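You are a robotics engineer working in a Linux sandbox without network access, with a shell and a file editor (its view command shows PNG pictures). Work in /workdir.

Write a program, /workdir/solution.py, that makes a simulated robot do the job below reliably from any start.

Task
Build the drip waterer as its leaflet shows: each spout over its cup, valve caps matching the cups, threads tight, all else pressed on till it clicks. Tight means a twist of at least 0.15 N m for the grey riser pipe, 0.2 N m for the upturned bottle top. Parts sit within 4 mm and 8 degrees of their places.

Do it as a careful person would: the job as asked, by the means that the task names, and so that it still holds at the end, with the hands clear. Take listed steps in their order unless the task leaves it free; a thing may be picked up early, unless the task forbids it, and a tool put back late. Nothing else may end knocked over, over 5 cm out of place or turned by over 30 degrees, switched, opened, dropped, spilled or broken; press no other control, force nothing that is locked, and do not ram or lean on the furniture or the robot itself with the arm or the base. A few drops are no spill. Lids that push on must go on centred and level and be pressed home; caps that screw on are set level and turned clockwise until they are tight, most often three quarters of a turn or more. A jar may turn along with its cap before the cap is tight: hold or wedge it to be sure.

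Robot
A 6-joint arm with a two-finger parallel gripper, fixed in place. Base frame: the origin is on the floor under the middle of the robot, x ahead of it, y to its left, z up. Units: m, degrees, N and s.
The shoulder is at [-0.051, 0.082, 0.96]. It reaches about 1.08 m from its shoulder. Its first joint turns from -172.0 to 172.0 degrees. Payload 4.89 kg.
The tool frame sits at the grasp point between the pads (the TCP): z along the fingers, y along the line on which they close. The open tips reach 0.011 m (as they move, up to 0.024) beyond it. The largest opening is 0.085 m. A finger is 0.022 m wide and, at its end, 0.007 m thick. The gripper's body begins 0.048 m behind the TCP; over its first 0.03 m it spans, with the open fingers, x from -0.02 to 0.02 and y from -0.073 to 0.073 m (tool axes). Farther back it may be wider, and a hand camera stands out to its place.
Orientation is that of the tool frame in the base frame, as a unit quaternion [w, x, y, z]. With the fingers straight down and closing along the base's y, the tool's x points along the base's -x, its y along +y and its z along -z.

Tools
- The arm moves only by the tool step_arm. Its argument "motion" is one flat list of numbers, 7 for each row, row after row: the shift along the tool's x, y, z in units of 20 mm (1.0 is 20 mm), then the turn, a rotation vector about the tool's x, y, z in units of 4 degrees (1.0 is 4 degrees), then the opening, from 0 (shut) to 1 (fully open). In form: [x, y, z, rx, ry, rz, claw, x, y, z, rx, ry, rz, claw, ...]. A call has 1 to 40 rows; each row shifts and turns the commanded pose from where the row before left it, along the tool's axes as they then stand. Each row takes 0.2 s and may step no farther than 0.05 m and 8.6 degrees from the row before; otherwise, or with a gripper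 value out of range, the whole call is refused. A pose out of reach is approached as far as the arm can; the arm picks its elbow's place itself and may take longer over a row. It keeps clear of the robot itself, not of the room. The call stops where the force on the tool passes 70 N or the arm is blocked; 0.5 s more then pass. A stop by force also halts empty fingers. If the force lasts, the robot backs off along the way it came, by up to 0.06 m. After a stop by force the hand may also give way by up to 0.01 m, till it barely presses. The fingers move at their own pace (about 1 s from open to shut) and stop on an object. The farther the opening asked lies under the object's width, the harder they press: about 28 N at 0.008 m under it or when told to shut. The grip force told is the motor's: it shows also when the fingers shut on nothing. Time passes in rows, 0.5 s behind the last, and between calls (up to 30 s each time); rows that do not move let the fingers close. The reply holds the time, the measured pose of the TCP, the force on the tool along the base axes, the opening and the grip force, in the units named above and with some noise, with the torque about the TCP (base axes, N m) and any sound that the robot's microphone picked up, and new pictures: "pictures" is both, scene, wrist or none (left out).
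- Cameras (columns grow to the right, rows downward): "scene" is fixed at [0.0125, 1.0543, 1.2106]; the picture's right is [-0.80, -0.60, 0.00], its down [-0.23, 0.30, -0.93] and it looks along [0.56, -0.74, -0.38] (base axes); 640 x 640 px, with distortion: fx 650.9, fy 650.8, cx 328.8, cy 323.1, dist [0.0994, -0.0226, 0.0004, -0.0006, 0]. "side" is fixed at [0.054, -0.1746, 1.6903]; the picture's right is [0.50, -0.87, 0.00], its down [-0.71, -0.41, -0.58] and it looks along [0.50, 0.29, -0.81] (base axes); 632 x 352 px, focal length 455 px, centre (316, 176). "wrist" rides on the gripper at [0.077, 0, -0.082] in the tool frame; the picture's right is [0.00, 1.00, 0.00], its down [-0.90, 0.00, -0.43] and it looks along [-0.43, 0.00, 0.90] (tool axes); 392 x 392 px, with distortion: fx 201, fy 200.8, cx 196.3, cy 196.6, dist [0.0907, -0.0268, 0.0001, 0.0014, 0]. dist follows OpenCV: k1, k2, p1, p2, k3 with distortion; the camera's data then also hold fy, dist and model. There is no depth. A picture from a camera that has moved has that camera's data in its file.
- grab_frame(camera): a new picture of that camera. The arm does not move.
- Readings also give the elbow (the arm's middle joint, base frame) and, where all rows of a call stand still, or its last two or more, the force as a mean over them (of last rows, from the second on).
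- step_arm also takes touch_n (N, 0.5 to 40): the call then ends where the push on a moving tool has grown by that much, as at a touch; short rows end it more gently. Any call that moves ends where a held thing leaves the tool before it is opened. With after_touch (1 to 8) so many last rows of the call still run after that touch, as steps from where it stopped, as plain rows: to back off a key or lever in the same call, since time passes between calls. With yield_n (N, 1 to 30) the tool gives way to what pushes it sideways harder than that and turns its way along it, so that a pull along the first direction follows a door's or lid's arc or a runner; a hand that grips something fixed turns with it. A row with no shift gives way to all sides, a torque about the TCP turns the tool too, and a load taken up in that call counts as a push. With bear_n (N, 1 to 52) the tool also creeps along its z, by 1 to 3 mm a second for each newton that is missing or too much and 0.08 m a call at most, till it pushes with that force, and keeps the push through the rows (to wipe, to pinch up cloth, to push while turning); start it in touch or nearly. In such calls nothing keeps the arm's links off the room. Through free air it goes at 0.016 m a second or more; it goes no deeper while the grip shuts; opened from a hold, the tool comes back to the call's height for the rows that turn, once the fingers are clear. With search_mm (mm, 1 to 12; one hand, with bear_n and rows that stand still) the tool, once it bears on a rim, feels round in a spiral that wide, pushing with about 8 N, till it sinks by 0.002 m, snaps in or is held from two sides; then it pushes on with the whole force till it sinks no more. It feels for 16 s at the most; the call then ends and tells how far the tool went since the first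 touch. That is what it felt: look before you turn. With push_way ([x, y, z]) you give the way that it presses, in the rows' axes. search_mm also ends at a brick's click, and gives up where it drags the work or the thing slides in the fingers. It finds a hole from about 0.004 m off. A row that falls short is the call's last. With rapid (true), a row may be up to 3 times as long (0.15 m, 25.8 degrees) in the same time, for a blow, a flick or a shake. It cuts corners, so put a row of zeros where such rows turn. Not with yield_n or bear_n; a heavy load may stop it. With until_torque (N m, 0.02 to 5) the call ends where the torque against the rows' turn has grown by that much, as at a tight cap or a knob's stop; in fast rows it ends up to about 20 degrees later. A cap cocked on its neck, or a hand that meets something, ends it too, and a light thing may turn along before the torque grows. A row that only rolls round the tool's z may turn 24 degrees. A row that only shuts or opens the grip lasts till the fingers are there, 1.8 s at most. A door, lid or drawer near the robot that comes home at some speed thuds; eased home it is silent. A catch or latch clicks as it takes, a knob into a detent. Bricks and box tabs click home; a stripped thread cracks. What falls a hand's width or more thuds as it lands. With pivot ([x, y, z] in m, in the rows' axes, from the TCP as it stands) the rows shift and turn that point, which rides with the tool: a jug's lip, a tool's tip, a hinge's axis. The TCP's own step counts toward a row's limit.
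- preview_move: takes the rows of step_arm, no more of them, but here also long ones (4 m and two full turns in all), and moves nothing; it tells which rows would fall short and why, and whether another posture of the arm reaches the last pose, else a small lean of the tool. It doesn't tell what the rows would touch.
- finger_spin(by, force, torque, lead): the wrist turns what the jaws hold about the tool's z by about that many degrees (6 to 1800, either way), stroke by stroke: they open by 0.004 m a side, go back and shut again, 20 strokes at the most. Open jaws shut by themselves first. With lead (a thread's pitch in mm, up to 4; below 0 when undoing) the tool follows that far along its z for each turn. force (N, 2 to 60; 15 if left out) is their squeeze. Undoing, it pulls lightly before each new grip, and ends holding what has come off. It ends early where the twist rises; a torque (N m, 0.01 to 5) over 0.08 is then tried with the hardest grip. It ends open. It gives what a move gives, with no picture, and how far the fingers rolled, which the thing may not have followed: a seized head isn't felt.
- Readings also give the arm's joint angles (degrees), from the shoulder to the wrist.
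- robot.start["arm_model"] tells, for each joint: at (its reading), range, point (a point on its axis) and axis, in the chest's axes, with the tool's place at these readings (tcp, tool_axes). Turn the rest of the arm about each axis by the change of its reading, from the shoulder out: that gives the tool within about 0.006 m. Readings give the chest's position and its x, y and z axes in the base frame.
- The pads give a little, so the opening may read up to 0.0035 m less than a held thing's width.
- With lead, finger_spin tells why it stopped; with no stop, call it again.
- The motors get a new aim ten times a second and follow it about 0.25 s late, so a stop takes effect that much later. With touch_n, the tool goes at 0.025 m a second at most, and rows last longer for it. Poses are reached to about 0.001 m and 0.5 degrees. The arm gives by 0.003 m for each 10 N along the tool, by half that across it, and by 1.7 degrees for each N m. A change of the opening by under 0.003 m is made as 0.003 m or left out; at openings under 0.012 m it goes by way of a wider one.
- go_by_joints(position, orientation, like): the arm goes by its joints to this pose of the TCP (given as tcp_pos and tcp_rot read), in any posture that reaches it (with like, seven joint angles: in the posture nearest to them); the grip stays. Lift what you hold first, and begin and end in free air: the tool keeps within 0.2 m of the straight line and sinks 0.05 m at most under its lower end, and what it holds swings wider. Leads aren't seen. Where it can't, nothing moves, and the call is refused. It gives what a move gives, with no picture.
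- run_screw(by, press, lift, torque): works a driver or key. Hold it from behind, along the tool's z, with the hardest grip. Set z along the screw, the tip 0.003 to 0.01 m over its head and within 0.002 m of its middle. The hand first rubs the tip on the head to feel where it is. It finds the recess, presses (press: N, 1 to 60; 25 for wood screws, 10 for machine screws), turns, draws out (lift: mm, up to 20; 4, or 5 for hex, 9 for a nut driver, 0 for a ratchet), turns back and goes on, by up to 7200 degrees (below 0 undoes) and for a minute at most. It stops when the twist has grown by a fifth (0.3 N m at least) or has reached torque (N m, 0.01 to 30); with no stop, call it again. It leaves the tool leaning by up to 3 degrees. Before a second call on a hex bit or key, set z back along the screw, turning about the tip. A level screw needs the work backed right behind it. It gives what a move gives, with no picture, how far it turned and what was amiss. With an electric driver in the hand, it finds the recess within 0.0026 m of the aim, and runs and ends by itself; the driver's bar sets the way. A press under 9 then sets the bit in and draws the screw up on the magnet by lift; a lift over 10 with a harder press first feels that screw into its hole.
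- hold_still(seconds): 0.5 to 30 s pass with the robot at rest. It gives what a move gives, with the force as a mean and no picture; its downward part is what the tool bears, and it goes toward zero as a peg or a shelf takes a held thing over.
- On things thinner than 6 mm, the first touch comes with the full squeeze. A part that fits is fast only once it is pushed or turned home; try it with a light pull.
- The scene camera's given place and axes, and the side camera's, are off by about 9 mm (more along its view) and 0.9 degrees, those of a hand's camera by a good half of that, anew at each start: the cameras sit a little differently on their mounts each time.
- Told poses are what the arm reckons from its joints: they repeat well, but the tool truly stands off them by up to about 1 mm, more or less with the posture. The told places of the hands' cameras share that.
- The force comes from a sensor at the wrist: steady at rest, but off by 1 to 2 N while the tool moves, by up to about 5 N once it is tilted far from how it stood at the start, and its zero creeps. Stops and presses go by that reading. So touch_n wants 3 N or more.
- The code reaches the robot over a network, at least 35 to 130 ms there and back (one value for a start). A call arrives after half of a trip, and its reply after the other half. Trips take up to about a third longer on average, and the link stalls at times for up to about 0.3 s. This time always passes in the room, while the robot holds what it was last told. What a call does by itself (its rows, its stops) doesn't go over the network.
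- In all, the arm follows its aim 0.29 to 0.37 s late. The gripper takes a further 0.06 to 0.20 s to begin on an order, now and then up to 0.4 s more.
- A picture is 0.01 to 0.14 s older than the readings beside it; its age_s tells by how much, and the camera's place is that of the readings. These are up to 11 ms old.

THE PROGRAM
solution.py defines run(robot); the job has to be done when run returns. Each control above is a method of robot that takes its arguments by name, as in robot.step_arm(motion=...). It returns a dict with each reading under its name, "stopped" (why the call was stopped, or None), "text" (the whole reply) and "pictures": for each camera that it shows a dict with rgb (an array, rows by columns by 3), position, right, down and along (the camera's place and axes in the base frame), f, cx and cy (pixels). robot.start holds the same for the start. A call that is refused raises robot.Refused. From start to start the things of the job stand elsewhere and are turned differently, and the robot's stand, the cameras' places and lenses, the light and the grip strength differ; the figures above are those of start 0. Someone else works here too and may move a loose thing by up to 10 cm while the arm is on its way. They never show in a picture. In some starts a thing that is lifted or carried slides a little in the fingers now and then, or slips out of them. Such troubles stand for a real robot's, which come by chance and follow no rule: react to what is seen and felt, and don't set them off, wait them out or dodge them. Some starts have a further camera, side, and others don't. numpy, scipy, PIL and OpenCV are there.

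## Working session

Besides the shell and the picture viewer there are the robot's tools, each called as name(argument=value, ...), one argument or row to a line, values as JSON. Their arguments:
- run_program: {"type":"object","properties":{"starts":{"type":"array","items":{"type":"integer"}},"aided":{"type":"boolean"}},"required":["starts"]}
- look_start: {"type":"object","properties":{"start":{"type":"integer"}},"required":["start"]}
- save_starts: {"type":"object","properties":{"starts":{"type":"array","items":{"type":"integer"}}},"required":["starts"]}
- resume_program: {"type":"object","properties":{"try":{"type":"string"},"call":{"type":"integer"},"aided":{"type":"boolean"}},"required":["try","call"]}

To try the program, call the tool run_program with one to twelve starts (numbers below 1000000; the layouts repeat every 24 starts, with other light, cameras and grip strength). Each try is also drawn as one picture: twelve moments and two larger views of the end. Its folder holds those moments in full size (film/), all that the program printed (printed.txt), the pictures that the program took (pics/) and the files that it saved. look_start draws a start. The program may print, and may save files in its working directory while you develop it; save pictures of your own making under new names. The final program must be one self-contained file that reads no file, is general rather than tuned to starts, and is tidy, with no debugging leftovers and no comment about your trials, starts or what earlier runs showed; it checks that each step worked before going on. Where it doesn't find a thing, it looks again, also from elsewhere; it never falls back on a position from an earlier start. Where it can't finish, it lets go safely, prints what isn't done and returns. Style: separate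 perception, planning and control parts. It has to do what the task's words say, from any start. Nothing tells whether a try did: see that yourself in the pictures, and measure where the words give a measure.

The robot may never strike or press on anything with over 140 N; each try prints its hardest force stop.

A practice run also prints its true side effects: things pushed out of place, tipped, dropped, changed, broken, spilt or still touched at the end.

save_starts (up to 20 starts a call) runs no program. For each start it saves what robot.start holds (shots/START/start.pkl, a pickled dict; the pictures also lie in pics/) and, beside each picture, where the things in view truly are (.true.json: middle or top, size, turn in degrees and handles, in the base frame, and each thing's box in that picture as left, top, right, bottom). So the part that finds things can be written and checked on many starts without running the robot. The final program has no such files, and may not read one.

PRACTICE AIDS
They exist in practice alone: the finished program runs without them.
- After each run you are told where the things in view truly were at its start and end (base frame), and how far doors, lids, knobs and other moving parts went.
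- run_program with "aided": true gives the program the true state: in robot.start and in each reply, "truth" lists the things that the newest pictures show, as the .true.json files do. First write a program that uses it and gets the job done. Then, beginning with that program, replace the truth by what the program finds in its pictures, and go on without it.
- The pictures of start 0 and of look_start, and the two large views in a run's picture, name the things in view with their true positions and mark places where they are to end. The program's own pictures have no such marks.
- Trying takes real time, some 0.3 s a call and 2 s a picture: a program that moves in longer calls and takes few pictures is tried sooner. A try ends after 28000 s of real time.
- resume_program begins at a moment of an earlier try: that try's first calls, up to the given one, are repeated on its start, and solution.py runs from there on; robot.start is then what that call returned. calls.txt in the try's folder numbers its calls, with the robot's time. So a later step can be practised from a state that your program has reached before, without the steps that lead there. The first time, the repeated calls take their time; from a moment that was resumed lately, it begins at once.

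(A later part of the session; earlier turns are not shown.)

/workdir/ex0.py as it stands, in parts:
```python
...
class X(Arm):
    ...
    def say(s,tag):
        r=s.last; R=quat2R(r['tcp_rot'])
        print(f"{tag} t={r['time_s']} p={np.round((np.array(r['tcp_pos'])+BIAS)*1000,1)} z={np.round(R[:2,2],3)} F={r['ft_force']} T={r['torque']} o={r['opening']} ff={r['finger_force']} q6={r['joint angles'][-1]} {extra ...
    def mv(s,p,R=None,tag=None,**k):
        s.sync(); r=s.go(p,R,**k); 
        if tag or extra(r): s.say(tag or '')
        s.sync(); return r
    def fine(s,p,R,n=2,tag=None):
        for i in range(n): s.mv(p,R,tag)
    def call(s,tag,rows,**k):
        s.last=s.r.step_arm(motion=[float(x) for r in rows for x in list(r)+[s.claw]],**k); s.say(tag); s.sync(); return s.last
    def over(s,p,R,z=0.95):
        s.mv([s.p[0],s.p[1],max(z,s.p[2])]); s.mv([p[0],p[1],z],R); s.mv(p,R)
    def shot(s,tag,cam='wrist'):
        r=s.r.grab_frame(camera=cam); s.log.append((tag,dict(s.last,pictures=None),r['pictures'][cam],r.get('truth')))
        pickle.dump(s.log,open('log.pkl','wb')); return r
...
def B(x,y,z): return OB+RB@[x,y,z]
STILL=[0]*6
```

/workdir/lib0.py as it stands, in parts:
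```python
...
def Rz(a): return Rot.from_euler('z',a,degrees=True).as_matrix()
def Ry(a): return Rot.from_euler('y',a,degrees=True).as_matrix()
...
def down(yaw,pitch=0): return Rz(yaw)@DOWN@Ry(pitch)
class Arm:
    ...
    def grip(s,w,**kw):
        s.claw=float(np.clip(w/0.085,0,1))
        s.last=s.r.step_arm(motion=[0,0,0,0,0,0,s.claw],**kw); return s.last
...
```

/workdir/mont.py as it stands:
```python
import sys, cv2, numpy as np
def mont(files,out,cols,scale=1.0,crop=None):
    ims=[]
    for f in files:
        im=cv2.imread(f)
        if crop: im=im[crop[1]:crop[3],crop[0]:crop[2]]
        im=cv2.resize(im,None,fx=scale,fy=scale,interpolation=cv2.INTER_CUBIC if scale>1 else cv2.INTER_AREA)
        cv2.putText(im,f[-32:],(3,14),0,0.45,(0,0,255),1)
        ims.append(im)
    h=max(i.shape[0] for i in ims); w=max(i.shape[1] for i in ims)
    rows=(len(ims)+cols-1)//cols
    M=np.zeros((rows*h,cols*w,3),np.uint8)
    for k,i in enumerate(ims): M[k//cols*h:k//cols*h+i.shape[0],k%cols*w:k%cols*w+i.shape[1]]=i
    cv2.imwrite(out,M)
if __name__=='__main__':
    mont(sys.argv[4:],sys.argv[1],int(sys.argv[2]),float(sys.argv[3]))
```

run_program(
  starts=[0],
  aided=true,
)

```text
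start 0: the program ran to its end; ended at 126 s after 88 calls; force stops 0; side effects: none; picture: runs/007_start0/film.png
truly, at the start (base frame, m): slate waterer base middle [0.62, 0.204, 0.749], turned -92.0 degrees; red succulent cup middle [0.406, -0.097, 0.757], turned 76.0 degrees; orange strainer middle [0.645, 0.45, 0.74], turned -66.0 degrees; blue succulent cup middle [0.413, 0.014, 0.757], turned -83.0 degrees; white succulent cup middle [0.418, 0.495, 0.757], turned -23.0 degrees; yellow succulent cup middle [0.529, 0.538, 0.757], turned -82.0 degrees; blue valve cap middle [0.5, 0.162, 0.73], turned -142.0 degrees; yellow valve cap middle [0.359, 0.239, 0.73], turned -57.0 degrees; copper spout middle [0.619, -0.139, 0.787], turned 160.0 degrees; copper spout middle [0.562, -0.119, 0.787], turned 160.0 degrees; copper spout middle [0.675, -0.16, 0.787], turned 160.0 degrees; white valve cap middle [0.458, 0.239, 0.73], turned 160.0 degrees; copper spout middle [0.732, -0.18, 0.787], turned 160.0 degrees; black drain cap middle [0.4, 0.162, 0.73], turned -84.0 degrees; grey riser pipe middle [0.465, 0.345, 0.735], turned -44.0 degrees; red valve cap middle [0.422, 0.088, 0.73], turned 96.0 degrees
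truly, at the end (base frame, m): slate waterer base middle [0.62, 0.204, 0.749], turned -92.0 degrees; red succulent cup middle [0.406, -0.097, 0.757], turned 76.0 degrees; orange strainer middle [0.645, 0.45, 0.74], turned -66.0 degrees; blue succulent cup middle [0.413, 0.014, 0.757], turned -83.0 degrees; white succulent cup middle [0.567, 0.072, 0.775], turned -152.0 degrees; yellow succulent cup middle [0.529, 0.538, 0.757], turned -82.0 degrees; blue valve cap middle [0.674, 0.147, 0.774], turned -149.0 degrees; yellow valve cap middle [0.359, 0.239, 0.73], turned -57.0 degrees; copper spout middle [0.619, -0.139, 0.787], turned 160.0 degrees; copper spout middle [0.562, -0.119, 0.787], turned 160.0 degrees; copper spout middle [0.675, -0.16, 0.787], turned 160.0 degrees; white valve cap middle [0.458, 0.239, 0.73], turned 160.0 degrees; copper spout middle [0.732, -0.18, 0.787], turned 160.0 degrees; black drain cap middle [0.4, 0.162, 0.73], turned -84.0 degrees; grey riser pipe middle [0.465, 0.345, 0.735], turned -44.0 degrees; red valve cap middle [0.422, 0.088, 0.73], turned 96.0 degrees
1 
grip t=94.6 p=[500.  162.8 745.7] z=[0.004 0.   ] F=[0.2, -0.4, -0.1] T=[0.04, 0.04, 0.01] o=0.0227 ff=27.7 q6=3.7 mean force: [0.17, -0.34, -0.18]
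fine t=101.1 p=[674.4 146.9 806.3] z=[-0.004  0.006] F=[0.2, -0.1, -0.2] T=[0.0, 0.03, 0.02] o=0.0227 ff=27.6 q6=1.0 
fine t=102.1 p=[674.6 147.  805.6] z=[ 0.002 -0.004] F=[0.1, 0.1, -0.1] T=[-0.02, 0.02, 0.01] o=0.0227 ff=28.0 q6=1.2 
touch t=104.8 p=[674.4 147.1 791.4] z=[ 0.002 -0.004] F=[0.1, -0.1, 0.8] T=[0.03, 0.0, 0.0] o=0.0227 ff=27.4 q6=1.2 stopped in row 10: the force on the tool changed by as much as was asked; the commanded pose now lies on the row's line, as far along as the tool got
still t=106.2 p=[674.4 147.1 791.4] z=[ 0.002 -0.004] F=[0.2, -0.1, 0.3] T=[0.02, 0.02, 0.0] o=0.0227 ff=28.2 q6=1.2 mean force: [0.22, -0.15, 0.54]
bear 6 t=108.0 p=[674.5 147.2 791.3] z=[ 0.002 -0.004] F=[-1.1, -0.3, 4.8] T=[0.06, 0.05, 0.0] o=0.0227 ff=27.5 q6=1.2 mean force: [-1.14, -0.12, 5.41]
bear 10 t=109.9 p=[674.5 147.3 791.3] z=[ 0.004 -0.004] F=[-3.2, -0.3, 11.6] T=[0.02, 0.09, 0.0] o=0.0227 ff=27.6 q6=1.2 mean force: [-2.47, -0.27, 9.71]
bear 15 t=111.7 p=[674.5 147.3 791.2] z=[ 0.004 -0.004] F=[-3.9, -0.3, 14.0] T=[0.03, 0.1, -0.01] o=0.0227 ff=27.7 q6=1.2 mean force: [-3.82, -0.43, 13.9]
bear 20 t=113.5 p=[674.5 147.3 791.1] z=[ 0.004 -0.004] F=[-5.8, -0.5, 20.6] T=[0.05, 0.15, -0.01] o=0.0227 ff=27.8 q6=1.2 mean force: [-5.39, -0.56, 19.15]
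bear 25 t=115.3 p=[675.1 147.3 788.9] z=[ 0.006 -0.002] F=[-5.2, 1.4, 24.0] T=[0.01, 0.15, 0.0] o=0.0224 ff=27.9 q6=1.2 mean force: [-5.45, 0.01, 22.09]
bear 30 t=117.1 p=[674.9 147.2 787.1] z=[ 0.006 -0.002] F=[-7.0, 0.9, 27.7] T=[0.04, 0.18, 0.03] o=0.0224 ff=27.8 q6=1.1 mean force: [-6.42, 1.03, 26.98] | heard: snap
bear 35 t=118.9 p=[676.1 146.9 781.5] z=[ 0.008 -0.004] F=[-7.1, -2.1, 35.2] T=[0.49, 0.07, -0.07] o=0.0224 ff=27.8 q6=1.2 mean force: [-5.42, -1.16, 29.27]
bear 40 t=120.7 p=[676.2 147.  781.5] z=[ 0.008 -0.004] F=[-6.9, -5.2, 39.7] T=[0.38, 0.21, 0.11] o=0.0224 ff=28.2 q6=1.3 mean force: [-7.13, -1.12, 38.89] | heard: pop
bear 45 t=122.4 p=[676.4 146.9 781.5] z=[0.01 0.  ] F=[-6.9, 0.0, 43.6] T=[-0.53, 0.24, -0.02] o=0.0224 ff=28.0 q6=1.2 mean force: [-7.21, -0.2, 43.66]
open t=124.8 p=[676.4 146.9 781.5] z=[ 0.01  -0.002] F=[0.3, -0.3, -0.5] T=[0.04, 0.04, 0.0] o=0.0403 ff=0.1 q6=1.2 mean force: [0.04, -0.33, -0.21] | heard: snap
up t=126.2 p=[673.5 147.3 843.3] z=[ 0.004 -0.008] F=[0.4, -0.1, -0.6] T=[0.02, 0.05, -0.01] o=0.0403 ff=0.1 q6=1.3
```

```bash
cd /workdir; head -42 runs/007_start0/printed.txt | sed 's/the force on the tool changed by as much as was asked; the commanded pose now lies on the row.s line, as far along as the tool got/TOUCH/' | cut -c1-220; python3 -c "
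from mont import mont
import glob
f=sorted(glob.glob(f'runs/007_start0/pics/*wrist.png'))[1:]
mont(f[:1]+f[3:4]+f[5:],'v/a.png',6,0.8)"
```

```text
 t=1.0 p=[ 239.   470.7 1050.5] z=[ 0.002 -0.002] F=[-0.3, 0.0, -0.1] T=[0.0, -0.05, 0.0] o=0.0851 ff=0.0 q6=53.7 mean force: [-0.3, 0.03, 0.06]
arrive t=6.1 p=[499.6  50.7 800.5] z=[-0.002 -0.002] F=[-0.5, 0.2, -0.2] T=[-0.02, -0.07, 0.0] o=0.0851 ff=0.2 q6=-11.1 
fine t=7.1 p=[500.   49.8 799.6] z=[-0.    -0.002] F=[0.0, 0.4, -0.1] T=[-0.06, 0.01, 0.0] o=0.0851 ff=0.0 q6=-10.7 
fine t=8.1 p=[499.8  49.7 799.5] z=[0.006 0.004] F=[0.3, 0.2, -0.1] T=[-0.03, 0.05, 0.01] o=0.0851 ff=0.0 q6=-11.5 
fine t=9.1 p=[500.2  49.5 800.8] z=[-0.006  0.006] F=[0.0, -0.1, -0.3] T=[0.02, 0.01, 0.01] o=0.0851 ff=0.1 q6=-11.4 
fine t=10.1 p=[501.   50.4 799.7] z=[ 0.    -0.002] F=[-0.7, 0.1, 0.0] T=[-0.01, -0.09, 0.02] o=0.0851 ff=0.1 q6=-11.1 
still t=11.5 p=[501.   50.4 799.7] z=[ 0.    -0.002] F=[-0.7, 0.1, 0.0] T=[0.0, -0.1, 0.02] o=0.0851 ff=0.1 q6=-11.1 mean force: [-0.57, 0.06, -0.1]
touch open t=15.7 p=[499.2  50.1 730.9] z=[ 0.    -0.002] F=[-0.3, 0.0, 1.3] T=[-0.01, -0.04, 0.0] o=0.0851 ff=0.2 q6=-11.2 stopped in row 12: TOUCH
still t=17.1 p=[499.2  50.1 730.9] z=[ 0.    -0.002] F=[-0.3, 0.0, 0.7] T=[-0.02, -0.04, 0.01] o=0.0851 ff=0.1 q6=-11.2 mean force: [-0.28, -0.01, 0.81]
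grip t=19.6 p=[499.4  50.  754.8] z=[-0.    -0.002] F=[0.1, -0.3, 0.1] T=[0.04, 0.02, -0.02] o=0.0605 ff=0.1 q6=-10.7 mean force: [0.05, -0.21, 0.03]
touch 0.06 t=22.4 p=[499.4  50.1 738.9] z=[-0.    -0.002] F=[-0.6, 0.1, 0.9] T=[0.02, -0.06, 0.0] o=0.0605 ff=0.1 q6=-10.7 stopped in row 10: TOUCH
still t=23.8 p=[499.5  50.1 738.9] z=[-0.    -0.002] F=[-0.6, 0.0, -0.1] T=[0.02, -0.07, 0.01] o=0.0605 ff=0.1 q6=-10.7 mean force: [-0.48, 0.04, 0.22]
grip t=26.3 p=[500.7  49.8 754.6] z=[ 0.    -0.002] F=[-0.2, 0.2, -0.7] T=[-0.02, -0.03, -0.01] o=0.0403 ff=0.1 q6=-11.2 mean force: [-0.28, 0.02, -0.46]
touch 0.04 t=28.7 p=[501.1  49.8 742.4] z=[ 0.    -0.002] F=[-0.4, -0.4, 1.5] T=[0.09, -0.04, 0.01] o=0.0403 ff=0.0 q6=-11.2 stopped in row 9: TOUCH
still t=30.1 p=[501.1  49.8 742.4] z=[ 0.    -0.002] F=[-0.3, -0.3, 0.4] T=[0.05, -0.05, 0.01] o=0.0403 ff=0.1 q6=-11.2 mean force: [-0.21, -0.39, 0.57]
grip t=32.6 p=[499.5  50.3 754.9] z=[ 0.    -0.002] F=[0.0, 0.1, -0.3] T=[-0.01, 0.01, 0.0] o=0.0232 ff=0.0 q6=-11.2 mean force: [0.0, -0.03, -0.4]
touch 0.023 t=34.8 p=[499.6  50.1 744. ] z=[ 0.    -0.002] F=[-0.1, -0.1, 0.1] T=[0.0, -0.01, 0.02] o=0.0232 ff=0.0 q6=-11.2 stopped in row 8: TOUCH
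still t=36.2 p=[499.5  50.1 744. ] z=[ 0.    -0.002] F=[-0.3, -0.1, 0.1] T=[0.01, -0.04, 0.01] o=0.0232 ff=0.0 q6=-11.2 mean force: [-0.23, -0.22, 0.21]
grip t=38.8 p=[499.6  50.1 754.8] z=[-0.004  0.006] F=[-0.2, -0.3, -0.6] T=[0.04, -0.02, -0.01] o=0.0104 ff=0.1 q6=-11.4 mean force: [-0.14, -0.47, -0.52]
touch 0.01 t=41.0 p=[499.7  50.1 744.3] z=[-0.004  0.006] F=[0.2, 0.1, 1.6] T=[-0.02, 0.03, 0.02] o=0.0104 ff=0.1 q6=-11.4 stopped in row 8: TOUCH
still t=42.4 p=[499.7  50.1 744.3] z=[-0.004  0.006] F=[0.1, -0.1, 0.9] T=[0.01, 0.01, 0.02] o=0.0104 ff=0.1 q6=-11.4 mean force: [0.42, 0.08, 1.08]
grip t=55.9 p=[411.4 498.7 765. ] z=[-0.002  0.002] F=[0.3, 0.0, -0.3] T=[0.03, 0.02, 0.01] o=0.054 ff=17.4 q6=65.1 mean force: [-0.03, -0.07, -0.21]
grip t=57.5 p=[411.4 498.7 765. ] z=[-0.002  0.002] F=[0.3, -0.1, -0.2] T=[0.0, 0.04, 0.01] o=0.054 ff=26.8 q6=65.1 mean force: [0.2, 0.04, -0.2]
lifted t=59.3 p=[410.6 497.  919.9] z=[-0.002  0.002] F=[0.3, 0.0, -2.1] T=[0.01, 0.05, -0.01] o=0.054 ff=27.7 q6=65.0 
fine t=67.5 p=[573.9  75.4 796.1] z=[-0.004 -0.001] F=[-0.3, 0.0, -1.1] T=[-0.01, -0.04, 0.01] o=0.054 ff=27.3 q6=145.7 
fine t=68.5 p=[573.9  75.5 795.7] z=[-0.004 -0.001] F=[-0.2, 0.1, -1.3] T=[-0.02, -0.04, 0.01] o=0.054 ff=27.4 q6=145.1 
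touch t=71.2 p=[574.1  75.5 783. ] z=[-0.002 -0.   ] F=[-0.7, -0.5, 0.9] T=[0.1, -0.02, 0.01] o=0.054 ff=27.4 q6=145.2 stopped in row 9: TOUCH
still t=72.7 p=[574.1  75.5 783. ] z=[-0.002 -0.   ] F=[0.0, -0.6, 0.4] T=[0.08, 0.03, 0.01] o=0.054 ff=27.7 q6=145.2 mean force: [-0.11, -0.62, 0.28]
bear t=75.5 p=[574.2  75.5 782.9] z=[ 0.002 -0.001] F=[-2.2, -1.1, 10.2] T=[0.23, 0.04, 0.04] o=0.054 ff=27.4 q6=145.2 mean force: [-2.22, -0.29, 9.65]
bear t=78.3 p=[574.4  75.5 782.6] z=[0.004 0.001] F=[-5.7, -0.2, 23.1] T=[0.17, 0.2, 0.0] o=0.054 ff=27.5 q6=145.1 mean force: [-5.67, 0.03, 22.4]
open t=80.6 p=[574.4  75.6 782.6] z=[ 0.002 -0.001] F=[-0.2, -0.4, 0.0] T=[0.06, -0.02, 0.03] o=0.07 ff=0.1 q6=145.2 mean force: [-0.04, -0.33, 0.13]
up t=82.0 p=[573.2  75.1 877.2] z=[0.004 0.001] F=[0.1, 0.3, -0.6] T=[-0.05, 0.02, -0.01] o=0.07 ff=0.1 q6=145.1 
grip t=94.6 p=[500.  162.8 745.7] z=[0.004 0.   ] F=[0.2, -0.4, -0.1] T=[0.04, 0.04, 0.01] o=0.0227 ff=27.7 q6=3.7 mean force: [0.17, -0.34, -0.18]
fine t=101.1 p=[674.4 146.9 806.3] z=[-0.004  0.006] F=[0.2, -0.1, -0.2] T=[0.0, 0.03, 0.02] o=0.0227 ff=27.6 q6=1.0 
fine t=102.1 p=[674.6 147.  805.6] z=[ 0.002 -0.004] F=[0.1, 0.1, -0.1] T=[-0.02, 0.02, 0.01] o=0.0227 ff=28.0 q6=1.2 
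touch t=104.8 p=[674.4 147.1 791.4] z=[ 0.002 -0.004] F=[0.1, -0.1, 0.8] T=[0.03, 0.0, 0.0] o=0.0227 ff=27.4 q6=1.2 stopped in row 10: TOUCH
still t=106.2 p=[674.4 147.1 791.4] z=[ 0.002 -0.004] F=[0.2, -0.1, 0.3] T=[0.02, 0.02, 0.0] o=0.0227 ff=28.2 q6=1.2 mean force: [0.22, -0.15, 0.54]
bear 6 t=108.0 p=[674.5 147.2 791.3] z=[ 0.002 -0.004] F=[-1.1, -0.3, 4.8] T=[0.06, 0.05, 0.0] o=0.0227 ff=27.5 q6=1.2 mean force: [-1.14, -0.12, 5.41]
bear 10 t=109.9 p=[674.5 147.3 791.3] z=[ 0.004 -0.004] F=[-3.2, -0.3, 11.6] T=[0.02, 0.09, 0.0] o=0.0227 ff=27.6 q6=1.2 mean force: [-2.47, -0.27, 9.71]
bear 15 t=111.7 p=[674.5 147.3 791.2] z=[ 0.004 -0.004] F=[-3.9, -0.3, 14.0] T=[0.03, 0.1, -0.01] o=0.0227 ff=27.7 q6=1.2 mean force: [-3.82, -0.43, 13.9]
bear 20 t=113.5 p=[674.5 147.3 791.1] z=[ 0.004 -0.004] F=[-5.8, -0.5, 20.6] T=[0.05, 0.15, -0.01] o=0.0227 ff=27.8 q6=1.2 mean force: [-5.39, -0.56, 19.15]
bear 25 t=115.3 p=[675.1 147.3 788.9] z=[ 0.006 -0.002] F=[-5.2, 1.4, 24.0] T=[0.01, 0.15, 0.0] o=0.0224 ff=27.9 q6=1.2 mean force: [-5.45, 0.01, 22.09]
```

View /workdir/v/a.png

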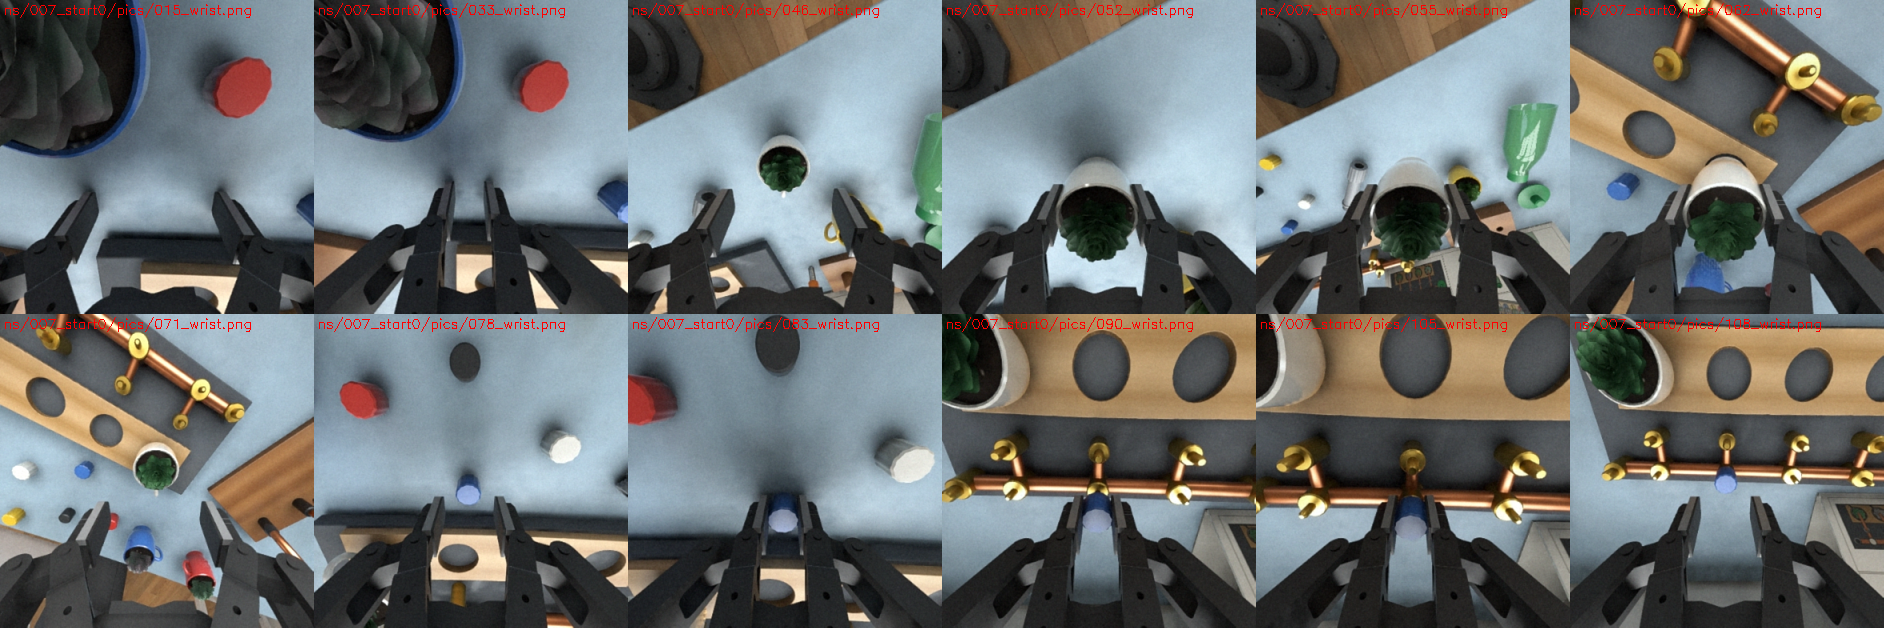

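```bash
cd /workdir; sed -i "s/def extra(r): return \(.*\)$/def extra(r): return (\1).replace('the force on the tool changed by as much as was asked; the commanded pose now lies on the row\\\\'s line, as far along as the tool got','TOUCH')/" ex0.py; grep -n "def extra" ex0.py; cat > solution.py <<'E'
import sys; sys.path.insert(0,'/workdir')
from ex0 import *
def press(a,fs,n=3):
    for f in fs:
        r=a.call('bear %d'%f,[STILL]*n,bear_n=f)
        if 'heard' in r['text']: return True
def run(robot):
    a=X(robot)
    a.over([0.55,0.2,0.9],down(0)); a.say('arrive')
    for k in range(6): a.call('dx.3',[[0.015,0,0,0,0,0]])
    for k in range(4): a.call('dx-.3',[[-0.015,0,0,0,0,0]])
    for k in range(4): a.call('dx1',[[0.05,0,0,0,0,0]])
    for k in range(3): a.call('dx.05',[[0.0025,0,0,0,0,0]])
    for k in range(4): a.call('ry.2',[[0,0,0,0,0.05,0]])
    for k in range(3): a.call('dx.3 touch',[[0.015,0,0,0,0,0]],touch_n=10)
    for k in range(3): a.call('dz5',[[0,0,0.25,0,0,0]])
    for k in range(3): a.call('dz-5',[[0,0,-0.25,0,0,0]])
    # spout
    Rr=Rz(70.156); a.grip(0.028)
    for i,j in ((3,0),(2,1)):
        s=np.array([0.63701,-0.17754,0.732])+Rr@[0,(i-1.5)*0.06,0]
        g=s+Rr@[0.005,0,0.074]
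        a.over(g+[0,0,0.08],down(70.156)); a.shot('pre'); a.fine(g,down(70.156),1); a.grip(0); a.say('grip'); a.shot('held')
        a.call('lift',[[0,0,-0.1,0,0,0]]*3); a.call('lift',[[0,0,-0.25,0,0,0]]*5); a.shot('held')
        h=B(-0.095+0.075*j,0.018,0.044); R=down(-91.994-90); g=h+Rz(-181.994)@[0.003,0,0.074]
        a.mv(a.p+[0,0,0.15]); a.mv(g+[0,0,0.15],down(60)); a.mv(g+[0,0,0.15],R) ; a.mv(g+[0,0,0.022],R,'above'); a.shot('place')
        a.call('touch',[[0,0,0.1,0,0,0]]*20,touch_n=4)
        press(a,(6,10,14,18,22,26)); a.shot('pressed'); a.grip(0.028); a.say('open'); a.mv(g+[0,0,0.1],tag='up'); a.shot('after'); a.mv(g+[0,0,0.15],down(60))
    # drain
    c=np.array([0.40047,0.16155,0.72]); a.grip(0.035)
    a.over(c+[0,0,0.06],down(0)); a.fine(c+[0,0,0.027],down(0),1); a.grip(0.0); a.say('grip')
    h=B(0.178,0.056,0.044)
    a.over(h+[0,0,0.045],down(0)); a.say('above')
    a.call('touch',[[0,0,0.1,0,0,0]]*20,touch_n=4)
    a.grip(0.035); a.mv(h+[0,0,0.055]); a.grip(0); a.call('touch',[[0,0,0.1,0,0,0]]*20,touch_n=4)
    press(a,(6,10,14,18,22,26,32,38,45)); a.call('more',[STILL]*3,bear_n=40);  a.mv(h+[0,0,0.1],tag='up')
    # pipe
    az=np.degrees(-0.76814); ax=Rz(az)@Ry(90+2.6)@[0,0,1]; o=np.array([0.42657,0.3827,0.7372])
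    g=o+ax*0.07+[0,0,0.009]
    a.grip(0.05)
    R=down(az+180,-35); print(R[:,2],R[:,0],ax)
    print(a.r.preview_move(motion=[0,0,0,0,0,0,1.])['text'])
    a.over(g-R[:,2]*0.08,R); a.shot('pre'); a.mv(g,R,'at',touch_n=8); a.grip(0); a.say('grip'); a.shot('held')
E
```

```text
6:def extra(r): return (' | '.join(l for l in r['text'].split('\n') if l.split(':')[0] not in KNOWN)).replace('the force on the tool changed by as much as was asked; the commanded pose now lies on the row\'s line, as far along as the tool got','TOUCH')
```

run_program(
  starts=[0],
  aided=true,
)

```text
start 0: the program ran to its end; ended at 157 s after 113 calls; force stops 1, the hardest at 70 N; side effects: dw spout1 is still touched; picture: runs/008_start0/film.png
truly, at the start (base frame, m): slate waterer base middle [0.62, 0.204, 0.749], turned -92.0 degrees; red succulent cup middle [0.406, -0.097, 0.757], turned 76.0 degrees; orange strainer middle [0.645, 0.45, 0.74], turned -66.0 degrees; blue succulent cup middle [0.413, 0.014, 0.757], turned -83.0 degrees; white succulent cup middle [0.418, 0.495, 0.757], turned -23.0 degrees; yellow succulent cup middle [0.529, 0.538, 0.757], turned -82.0 degrees; blue valve cap middle [0.5, 0.162, 0.73], turned -142.0 degrees; yellow valve cap middle [0.359, 0.239, 0.73], turned -57.0 degrees; copper spout middle [0.619, -0.139, 0.787], turned 160.0 degrees; copper spout middle [0.562, -0.119, 0.787], turned 160.0 degrees; copper spout middle [0.675, -0.16, 0.787], turned 160.0 degrees; white valve cap middle [0.458, 0.239, 0.73], turned 160.0 degrees; copper spout middle [0.732, -0.18, 0.787], turned 160.0 degrees; black drain cap middle [0.4, 0.162, 0.73], turned -84.0 degrees; grey riser pipe middle [0.465, 0.345, 0.735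], turned -44.0 degrees; red valve cap middle [0.422, 0.088, 0.73], turned 96.0 degrees
truly, at the end (base frame, m): slate waterer base middle [0.62, 0.204, 0.749], turned -92.0 degrees; red succulent cup middle [0.406, -0.097, 0.757], turned 76.0 degrees; orange strainer middle [0.645, 0.45, 0.74], turned -66.0 degrees; blue succulent cup middle [0.413, 0.014, 0.757], turned -83.0 degrees; white succulent cup middle [0.418, 0.495, 0.757], turned -23.0 degrees; yellow succulent cup middle [0.529, 0.538, 0.757], turned -82.0 degrees; blue valve cap middle [0.5, 0.162, 0.73], turned -142.0 degrees; yellow valve cap middle [0.359, 0.239, 0.73], turned -57.0 degrees; copper spout middle [0.61, 0.224, 0.82], turned -92.0 degrees; copper spout middle [0.613, 0.299, 0.82], turned -92.0 degrees; copper spout middle [0.675, -0.16, 0.787], turned 160.0 degrees; white valve cap middle [0.458, 0.239, 0.73], turned 160.0 degrees; copper spout middle [0.732, -0.18, 0.787], turned 160.0 degrees; black drain cap middle [0.67, 0.024, 0.774], turned -84.0 degrees; grey riser pipe middle [0.465, 0.345, 0.735], turned -44.0 degrees; red valve cap middle [0.422, 0.088, 0.73], turned 96.0 degrees
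3 mean force: [0.12, 0.23, 0.19]
up t=109.7 p=[636.4 222.9 929.4] z=[ 0. -0.] F=[0.0, -0.6, -0.7] T=[0.08, 0.0, -0.01] o=0.0277 ff=0.0 q6=-169.3 
grip t=122.5 p=[401.1 161.6 746.2] z=[-0.004  0.008] F=[0.4, 0.1, 0.2] T=[-0.02, 0.05, 0.01] o=0.0199 ff=27.9 q6=4.3 mean force: [0.15, 0.07, 0.13]
above t=128.4 p=[669.4  24.1 809. ] z=[0.006 0.   ] F=[0.2, 0.2, -0.2] T=[-0.04, 0.04, 0.02] o=0.0199 ff=27.7 q6=-10.5 
touch t=131.2 p=[670.5  24.1 791.8] z=[0.006 0.   ] F=[0.4, -0.1, 0.8] T=[0.01, 0.04, 0.02] o=0.0199 ff=26.9 q6=-10.5 stopped in row 11: TOUCH
touch t=137.3 p=[669.9  24.1 809.3] z=[0.006 0.   ] F=[-0.1, 0.5, 0.8] T=[-0.05, -0.01, 0.01] o=0.0 ff=18.6 q6=-10.5 stopped in row 7: TOUCH
bear 6 t=138.8 p=[670.1  24.2 809. ] z=[0.008 0.   ] F=[-1.3, 0.7, 7.0] T=[-0.01, 0.04, 0.02] o=0.0 ff=17.9 q6=-10.5 mean force: [-1.03, 0.7, 5.76]
bear 10 t=140.2 p=[670.2  24.3 809. ] z=[0.008 0.   ] F=[-1.8, 0.8, 9.3] T=[-0.01, 0.08, 0.01] o=0.0 ff=18.2 q6=-10.4 mean force: [-1.68, 0.91, 8.67]
bear 14 t=141.6 p=[669.7  24.4 807.9] z=[0.008 0.002] F=[-1.7, 2.1, 11.6] T=[0.07, 0.11, 0.0] o=0.0 ff=18.2 q6=-10.5 mean force: [-1.74, 1.93, 11.71] | heard: snap
more t=143.0 p=[669.8  24.5 807.6] z=[0.008 0.   ] F=[-9.9, 1.9, 39.2] T=[0.03, 0.34, 0.0] o=0.0 ff=17.9 q6=-10.4 mean force: [-7.91, 1.72, 31.57]
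up t=144.2 p=[670.2  23.7 847.1] z=[0.008 0.   ] F=[0.1, -0.2, -0.7] T=[0.01, 0.02, 0.0] o=0.0 ff=22.5 q6=-10.5 
[-0.4125  0.3985 -0.8192] [ 0.5891 -0.5691 -0.5736] [ 0.7185 -0.6941 -0.0454]
every row is in reach
STOP stopped in row 4: the force on the tool passed its limit at 70 N (the readings are from after the stop); the commanded pose is now the measured one
 t=153.3 p=[511.7 302.5 853.4] z=[-0.414  0.391] F=[0.6, 1.3, 0.8] T=[-0.18, 0.03, 0.11] o=0.0501 ff=0.1 q6=-133.9 stops so far: 1, the hardest at 70 N | stopped in row 4: the force on the tool passed its limit at 70 N (the readings are from after the stop); the commanded pose is now the measured one
STOP stopped in row 1: the force on the tool changed by as much as was asked; the commanded pose now lies on the row's line, as far along as the tool got
at t=154.7 p=[511.4 302.8 851.8] z=[-0.406  0.387] F=[-2.1, 2.4, 1.8] T=[-0.3, -0.21, 0.04] o=0.0501 ff=0.1 q6=-133.3 stops so far: 1, the hardest at 70 N | stopped in row 1: TOUCH
grip t=156.5 p=[511.1 302.6 852.9] z=[-0.415  0.388] F=[-1.8, 2.3, 3.4] T=[-0.43, -0.34, 0.03] o=0.0 ff=22.0 q6=-133.7 mean force: [-1.85, 2.27, 3.32] | stops so far: 1, the hardest at 70 N
```

```bash
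cd /workdir; d=$(ls -d runs/*/ | tail -1); cat $d/printed.txt | sed 's/ T=\[[^]]*\]//; s/mean force/mf/' | cut -c1-200 | head -64
```

```text
 t=1.0 p=[ 239.   470.7 1050.5] z=[ 0.002 -0.002] F=[-0.3, 0.0, -0.1] o=0.0851 ff=0.0 q6=53.7 mf: [-0.3, 0.03, 0.06]
arrive t=5.2 p=[549.6 200.5 899.7] z=[ 0.    -0.002] F=[-0.2, 0.0, 0.5] o=0.0851 ff=0.2 q6=7.5 
dx.3 t=6.2 p=[549.5 200.5 899.6] z=[ 0.    -0.002] F=[-0.4, 0.0, 0.5] o=0.0851 ff=0.1 q6=7.5 
dx.3 t=7.2 p=[549.5 200.5 899.6] z=[ 0.    -0.002] F=[-0.6, 0.2, 0.5] o=0.0851 ff=0.1 q6=7.5 
dx.3 t=8.2 p=[548.8 199.8 899.4] z=[ 0.    -0.002] F=[0.0, -0.1, 0.4] o=0.0851 ff=0.0 q6=7.5 
dx.3 t=9.2 p=[548.1 200.9 899.7] z=[ 0.    -0.002] F=[0.2, -0.1, 0.0] o=0.0851 ff=0.1 q6=7.6 
dx.3 t=10.2 p=[548.1 200.9 899.7] z=[ 0.    -0.002] F=[0.0, 0.0, -0.2] o=0.0851 ff=0.1 q6=7.6 
dx.3 t=11.2 p=[548.1 200.9 899.7] z=[ 0.    -0.002] F=[0.2, -0.2, 0.0] o=0.0851 ff=0.0 q6=7.6 
dx-.3 t=12.2 p=[548.1 200.9 899.7] z=[ 0.    -0.002] F=[0.2, -0.1, 0.1] o=0.0851 ff=0.0 q6=7.6 
dx-.3 t=13.2 p=[548.1 200.9 899.7] z=[ 0.    -0.002] F=[0.2, -0.1, -0.1] o=0.0851 ff=0.1 q6=7.6 
dx-.3 t=14.2 p=[548.1 200.9 899.7] z=[ 0.    -0.002] F=[0.1, -0.1, 0.2] o=0.0851 ff=0.2 q6=7.6 
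dx-.3 t=15.2 p=[548.8 199.8 899.6] z=[ 0.    -0.002] F=[-0.1, 0.2, 0.3] o=0.0851 ff=0.2 q6=7.5 
dx1 t=16.1 p=[548.1 200.7 899.6] z=[ 0.    -0.002] F=[0.0, 0.4, 0.2] o=0.0851 ff=0.0 q6=7.6 
dx1 t=17.1 p=[547.2 200.1 899.6] z=[ 0.    -0.002] F=[0.2, 0.1, -0.2] o=0.0851 ff=0.1 q6=7.5 
dx1 t=18.1 p=[546.1 200.4 899.5] z=[ 0.    -0.002] F=[0.4, 0.3, 0.3] o=0.0851 ff=0.0 q6=7.6 
dx1 t=19.2 p=[544.4 200.5 899.5] z=[ 0.    -0.002] F=[0.6, -0.4, 0.4] o=0.0851 ff=0.0 q6=7.6 
dx.05 t=20.2 p=[544.4 200.5 899.5] z=[ 0.    -0.002] F=[0.5, -0.5, 0.4] o=0.0851 ff=0.1 q6=7.6 
dx.05 t=21.1 p=[544.4 200.5 899.5] z=[ 0.    -0.002] F=[0.4, -0.3, 0.3] o=0.0851 ff=0.0 q6=7.6 
dx.05 t=22.2 p=[544.4 200.5 899.5] z=[ 0.    -0.002] F=[0.2, -0.5, 0.4] o=0.0851 ff=0.1 q6=7.6 
ry.2 t=23.2 p=[544.4 200.5 899.5] z=[ 0.    -0.002] F=[0.5, -0.3, 0.5] o=0.0851 ff=0.1 q6=7.6 
ry.2 t=24.2 p=[544.4 200.5 899.5] z=[ 0.    -0.002] F=[0.3, -0.3, 0.5] o=0.0851 ff=0.1 q6=7.6 
ry.2 t=25.2 p=[544.5 200.5 899.6] z=[-0.012 -0.   ] F=[0.1, 0.1, 0.2] o=0.0851 ff=0.0 q6=7.5 
ry.2 t=26.2 p=[544.5 200.5 899.5] z=[-0.012 -0.   ] F=[0.3, 0.0, 0.3] o=0.0851 ff=0.0 q6=7.5 
dx.3 touch t=27.2 p=[544.5 200.5 899.5] z=[-0.012 -0.   ] F=[-0.1, 0.0, 0.3] o=0.0851 ff=0.0 q6=7.5 
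dx.3 touch t=28.2 p=[544.5 200.5 899.5] z=[-0.012 -0.   ] F=[0.1, 0.0, 0.2] o=0.0851 ff=0.1 q6=7.5 
dx.3 touch t=29.2 p=[543.8 200.  899.5] z=[-0.012 -0.   ] F=[0.4, -0.1, 0.3] o=0.0851 ff=0.2 q6=7.5 
dz5 t=30.2 p=[543.  200.7 894.6] z=[-0.012 -0.   ] F=[0.0, -0.2, 0.0] o=0.0851 ff=0.2 q6=7.6 
dz5 t=31.1 p=[543.3 200.8 890.1] z=[-0.012 -0.   ] F=[-0.2, -0.1, 0.2] o=0.0851 ff=0.0 q6=7.6 
dz5 t=32.2 p=[542.9 200.8 885. ] z=[-0.012 -0.   ] F=[0.3, -0.1, 0.8] o=0.0851 ff=0.0 q6=7.6 
dz-5 t=33.1 p=[543.3 200.9 889.9] z=[-0.012 -0.   ] F=[0.3, 0.2, 0.3] o=0.0851 ff=0.1 q6=7.6 
dz-5 t=34.1 p=[543.5 200.9 894.6] z=[-0.012 -0.   ] F=[-0.8, 0.1, 0.0] o=0.0851 ff=0.0 q6=7.6 
dz-5 t=35.2 p=[543.9 199.9 900. ] z=[-0.012 -0.   ] F=[0.1, 0.2, 0.2] o=0.0851 ff=0.1 q6=7.5 
grip t=44.7 p=[ 554.  -142.6  806.2] z=[-0.005 -0.003] F=[0.6, 0.4, -0.1] o=0.0101 ff=27.7 q6=-101.3 mf: [0.34, 0.4, -0.04]
lift t=46.2 p=[ 554.  -142.5  811.8] z=[-0.005 -0.003] F=[0.6, 0.3, -0.9] o=0.0101 ff=27.8 q6=-101.3 
lift t=48.0 p=[ 554.  -142.5  837.2] z=[-0.005 -0.006] F=[0.0, -0.1, -0.3] o=0.0101 ff=28.2 q6=-101.3 
above t=58.3 p=[638.2 297.5 859.3] z=[0.    0.004] F=[0.0, -0.2, -0.3] o=0.0101 ff=27.9 q6=-162.6 
touch t=61.6 p=[638.1 297.9 839.4] z=[0.    0.004] F=[0.0, 0.0, 0.9] o=0.0101 ff=27.7 q6=-162.6 stopped in row 13: TOUCH
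bear 6 t=63.0 p=[638.2 298.  839.2] z=[-0.002  0.004] F=[-1.2, -0.4, 7.0] o=0.0101 ff=27.4 q6=-162.6 mf: [-0.86, -0.12, 4.57]
bear 10 t=64.4 p=[638.5 298.3 839.2] z=[-0.006  0.   ] F=[-0.9, -0.3, 9.2] o=0.0101 ff=28.4 q6=-162.5 mf: [-0.99, 0.0, 8.54]
bear 14 t=65.8 p=[638.3 298.1 839.1] z=[-0.002  0.002] F=[-1.2, 0.2, 13.2] o=0.0101 ff=28.2 q6=-162.6 mf: [-1.01, 0.05, 12.28]
bear 18 t=67.1 p=[638.7 298.5 838. ] z=[-0.004  0.002] F=[0.1, 1.7, 15.4] o=0.0101 ff=27.6 q6=-162.5 mf: [-0.48, 1.24, 15.09] | heard: snap
open t=69.5 p=[638.7 298.6 837.9] z=[-0.004  0.   ] F=[-0.3, -0.4, 0.1] o=0.0277 ff=0.0 q6=-162.5 mf: [-0.14, -0.47, 0.24]
up t=70.9 p=[637.4 297.7 931.4] z=[-0.004  0.   ] F=[0.4, -0.2, -0.4] o=0.0277 ff=0.0 q6=-162.5 
 t=75.8 p=[638.6 298.6 987.8] z=[ 0.003 -0.001] F=[0.0, 0.3, -0.2] o=0.0277 ff=0.0 q6=-44.6 mf: [0.05, 0.25, -0.28]
grip t=83.3 p=[ 610.4 -162.6  806.3] z=[ 0.001 -0.002] F=[-0.8, -0.1, -0.2] o=0.0101 ff=28.1 q6=-100.3 mf: [-0.48, -0.01, -0.15]
lift t=84.8 p=[ 610.5 -162.6  812.3] z=[ 0.003 -0.   ] F=[0.4, -0.1, -1.0] o=0.0101 ff=28.1 q6=-100.3 
lift t=86.6 p=[ 610.4 -162.8  837.2] z=[ 0.001 -0.002] F=[0.3, 0.3, -0.6] o=0.0101 ff=27.8 q6=-100.3 
above t=96.5 p=[635.9 223.6 859.8] z=[-0.002  0.   ] F=[0.3, 0.0, -0.1] o=0.0101 ff=28.1 q6=-169.3 
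touch t=98.8 p=[636.1 223.4 850.2] z=[-0.002  0.   ] F=[-0.1, -0.1, -0.9] o=0.0101 ff=27.7 q6=-169.3 stopped in row 8: TOUCH
bear 6 t=100.2 p=[636.  223.4 843.3] z=[-0.004  0.   ] F=[0.3, 0.1, -0.1] o=0.0101 ff=27.6 q6=-169.3 mf: [-0.32, 0.2, -0.26]
bear 10 t=101.6 p=[636.1 223.7 839.3] z=[-0.004 -0.002] F=[-3.4, -0.5, 16.2] o=0.0101 ff=28.0 q6=-169.3 mf: [-1.99, -0.35, 8.48]
bear 14 t=103.1 p=[636.2 223.7 839.3] z=[-0.004 -0.002] F=[-3.1, -0.4, 14.2] o=0.0101 ff=27.4 q6=-169.3 mf: [-3.26, -0.6, 14.42]
bear 18 t=104.5 p=[636.2 223.7 839.3] z=[-0.004 -0.002] F=[-4.3, -0.8, 18.6] o=0.0101 ff=28.0 q6=-169.3 mf: [-4.07, -0.71, 17.08]
bear 22 t=105.9 p=[635.7 223.7 838. ] z=[-0.002 -0.002] F=[-6.5, -0.8, 21.3] o=0.0101 ff=27.6 q6=-169.3 mf: [-5.5, -0.81, 20.34] | heard: snap
open t=108.3 p=[635.7 223.7 838. ] z=[-0.    -0.002] F=[0.1, 0.2, 0.0] o=0.0277 ff=0.1 q6=-169.3 mf: [0.12, 0.23, 0.19]
up t=109.7 p=[636.4 222.9 929.4] z=[ 0. -0.] F=[0.0, -0.6, -0.7] o=0.0277 ff=0.0 q6=-169.3 
grip t=122.5 p=[401.1 161.6 746.2] z=[-0.004  0.008] F=[0.4, 0.1, 0.2] o=0.0199 ff=27.9 q6=4.3 mf: [0.15, 0.07, 0.13]
above t=128.4 p=[669.4  24.1 809. ] z=[0.006 0.   ] F=[0.2, 0.2, -0.2] o=0.0199 ff=27.7 q6=-10.5 
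touch t=131.2 p=[670.5  24.1 791.8] z=[0.006 0.   ] F=[0.4, -0.1, 0.8] o=0.0199 ff=26.9 q6=-10.5 stopped in row 11: TOUCH
touch t=137.3 p=[669.9  24.1 809.3] z=[0.006 0.   ] F=[-0.1, 0.5, 0.8] o=0.0 ff=18.6 q6=-10.5 stopped in row 7: TOUCH
bear 6 t=138.8 p=[670.1  24.2 809. ] z=[0.008 0.   ] F=[-1.3, 0.7, 7.0] o=0.0 ff=17.9 q6=-10.5 mf: [-1.03, 0.7, 5.76]
bear 10 t=140.2 p=[670.2  24.3 809. ] z=[0.008 0.   ] F=[-1.8, 0.8, 9.3] o=0.0 ff=18.2 q6=-10.4 mf: [-1.68, 0.91, 8.67]
bear 14 t=141.6 p=[669.7  24.4 807.9] z=[0.008 0.002] F=[-1.7, 2.1, 11.6] o=0.0 ff=18.2 q6=-10.5 mf: [-1.74, 1.93, 11.71] | heard: snap
more t=143.0 p=[669.8  24.5 807.6] z=[0.008 0.   ] F=[-9.9, 1.9, 39.2] o=0.0 ff=17.9 q6=-10.4 mf: [-7.91, 1.72, 31.57]
```

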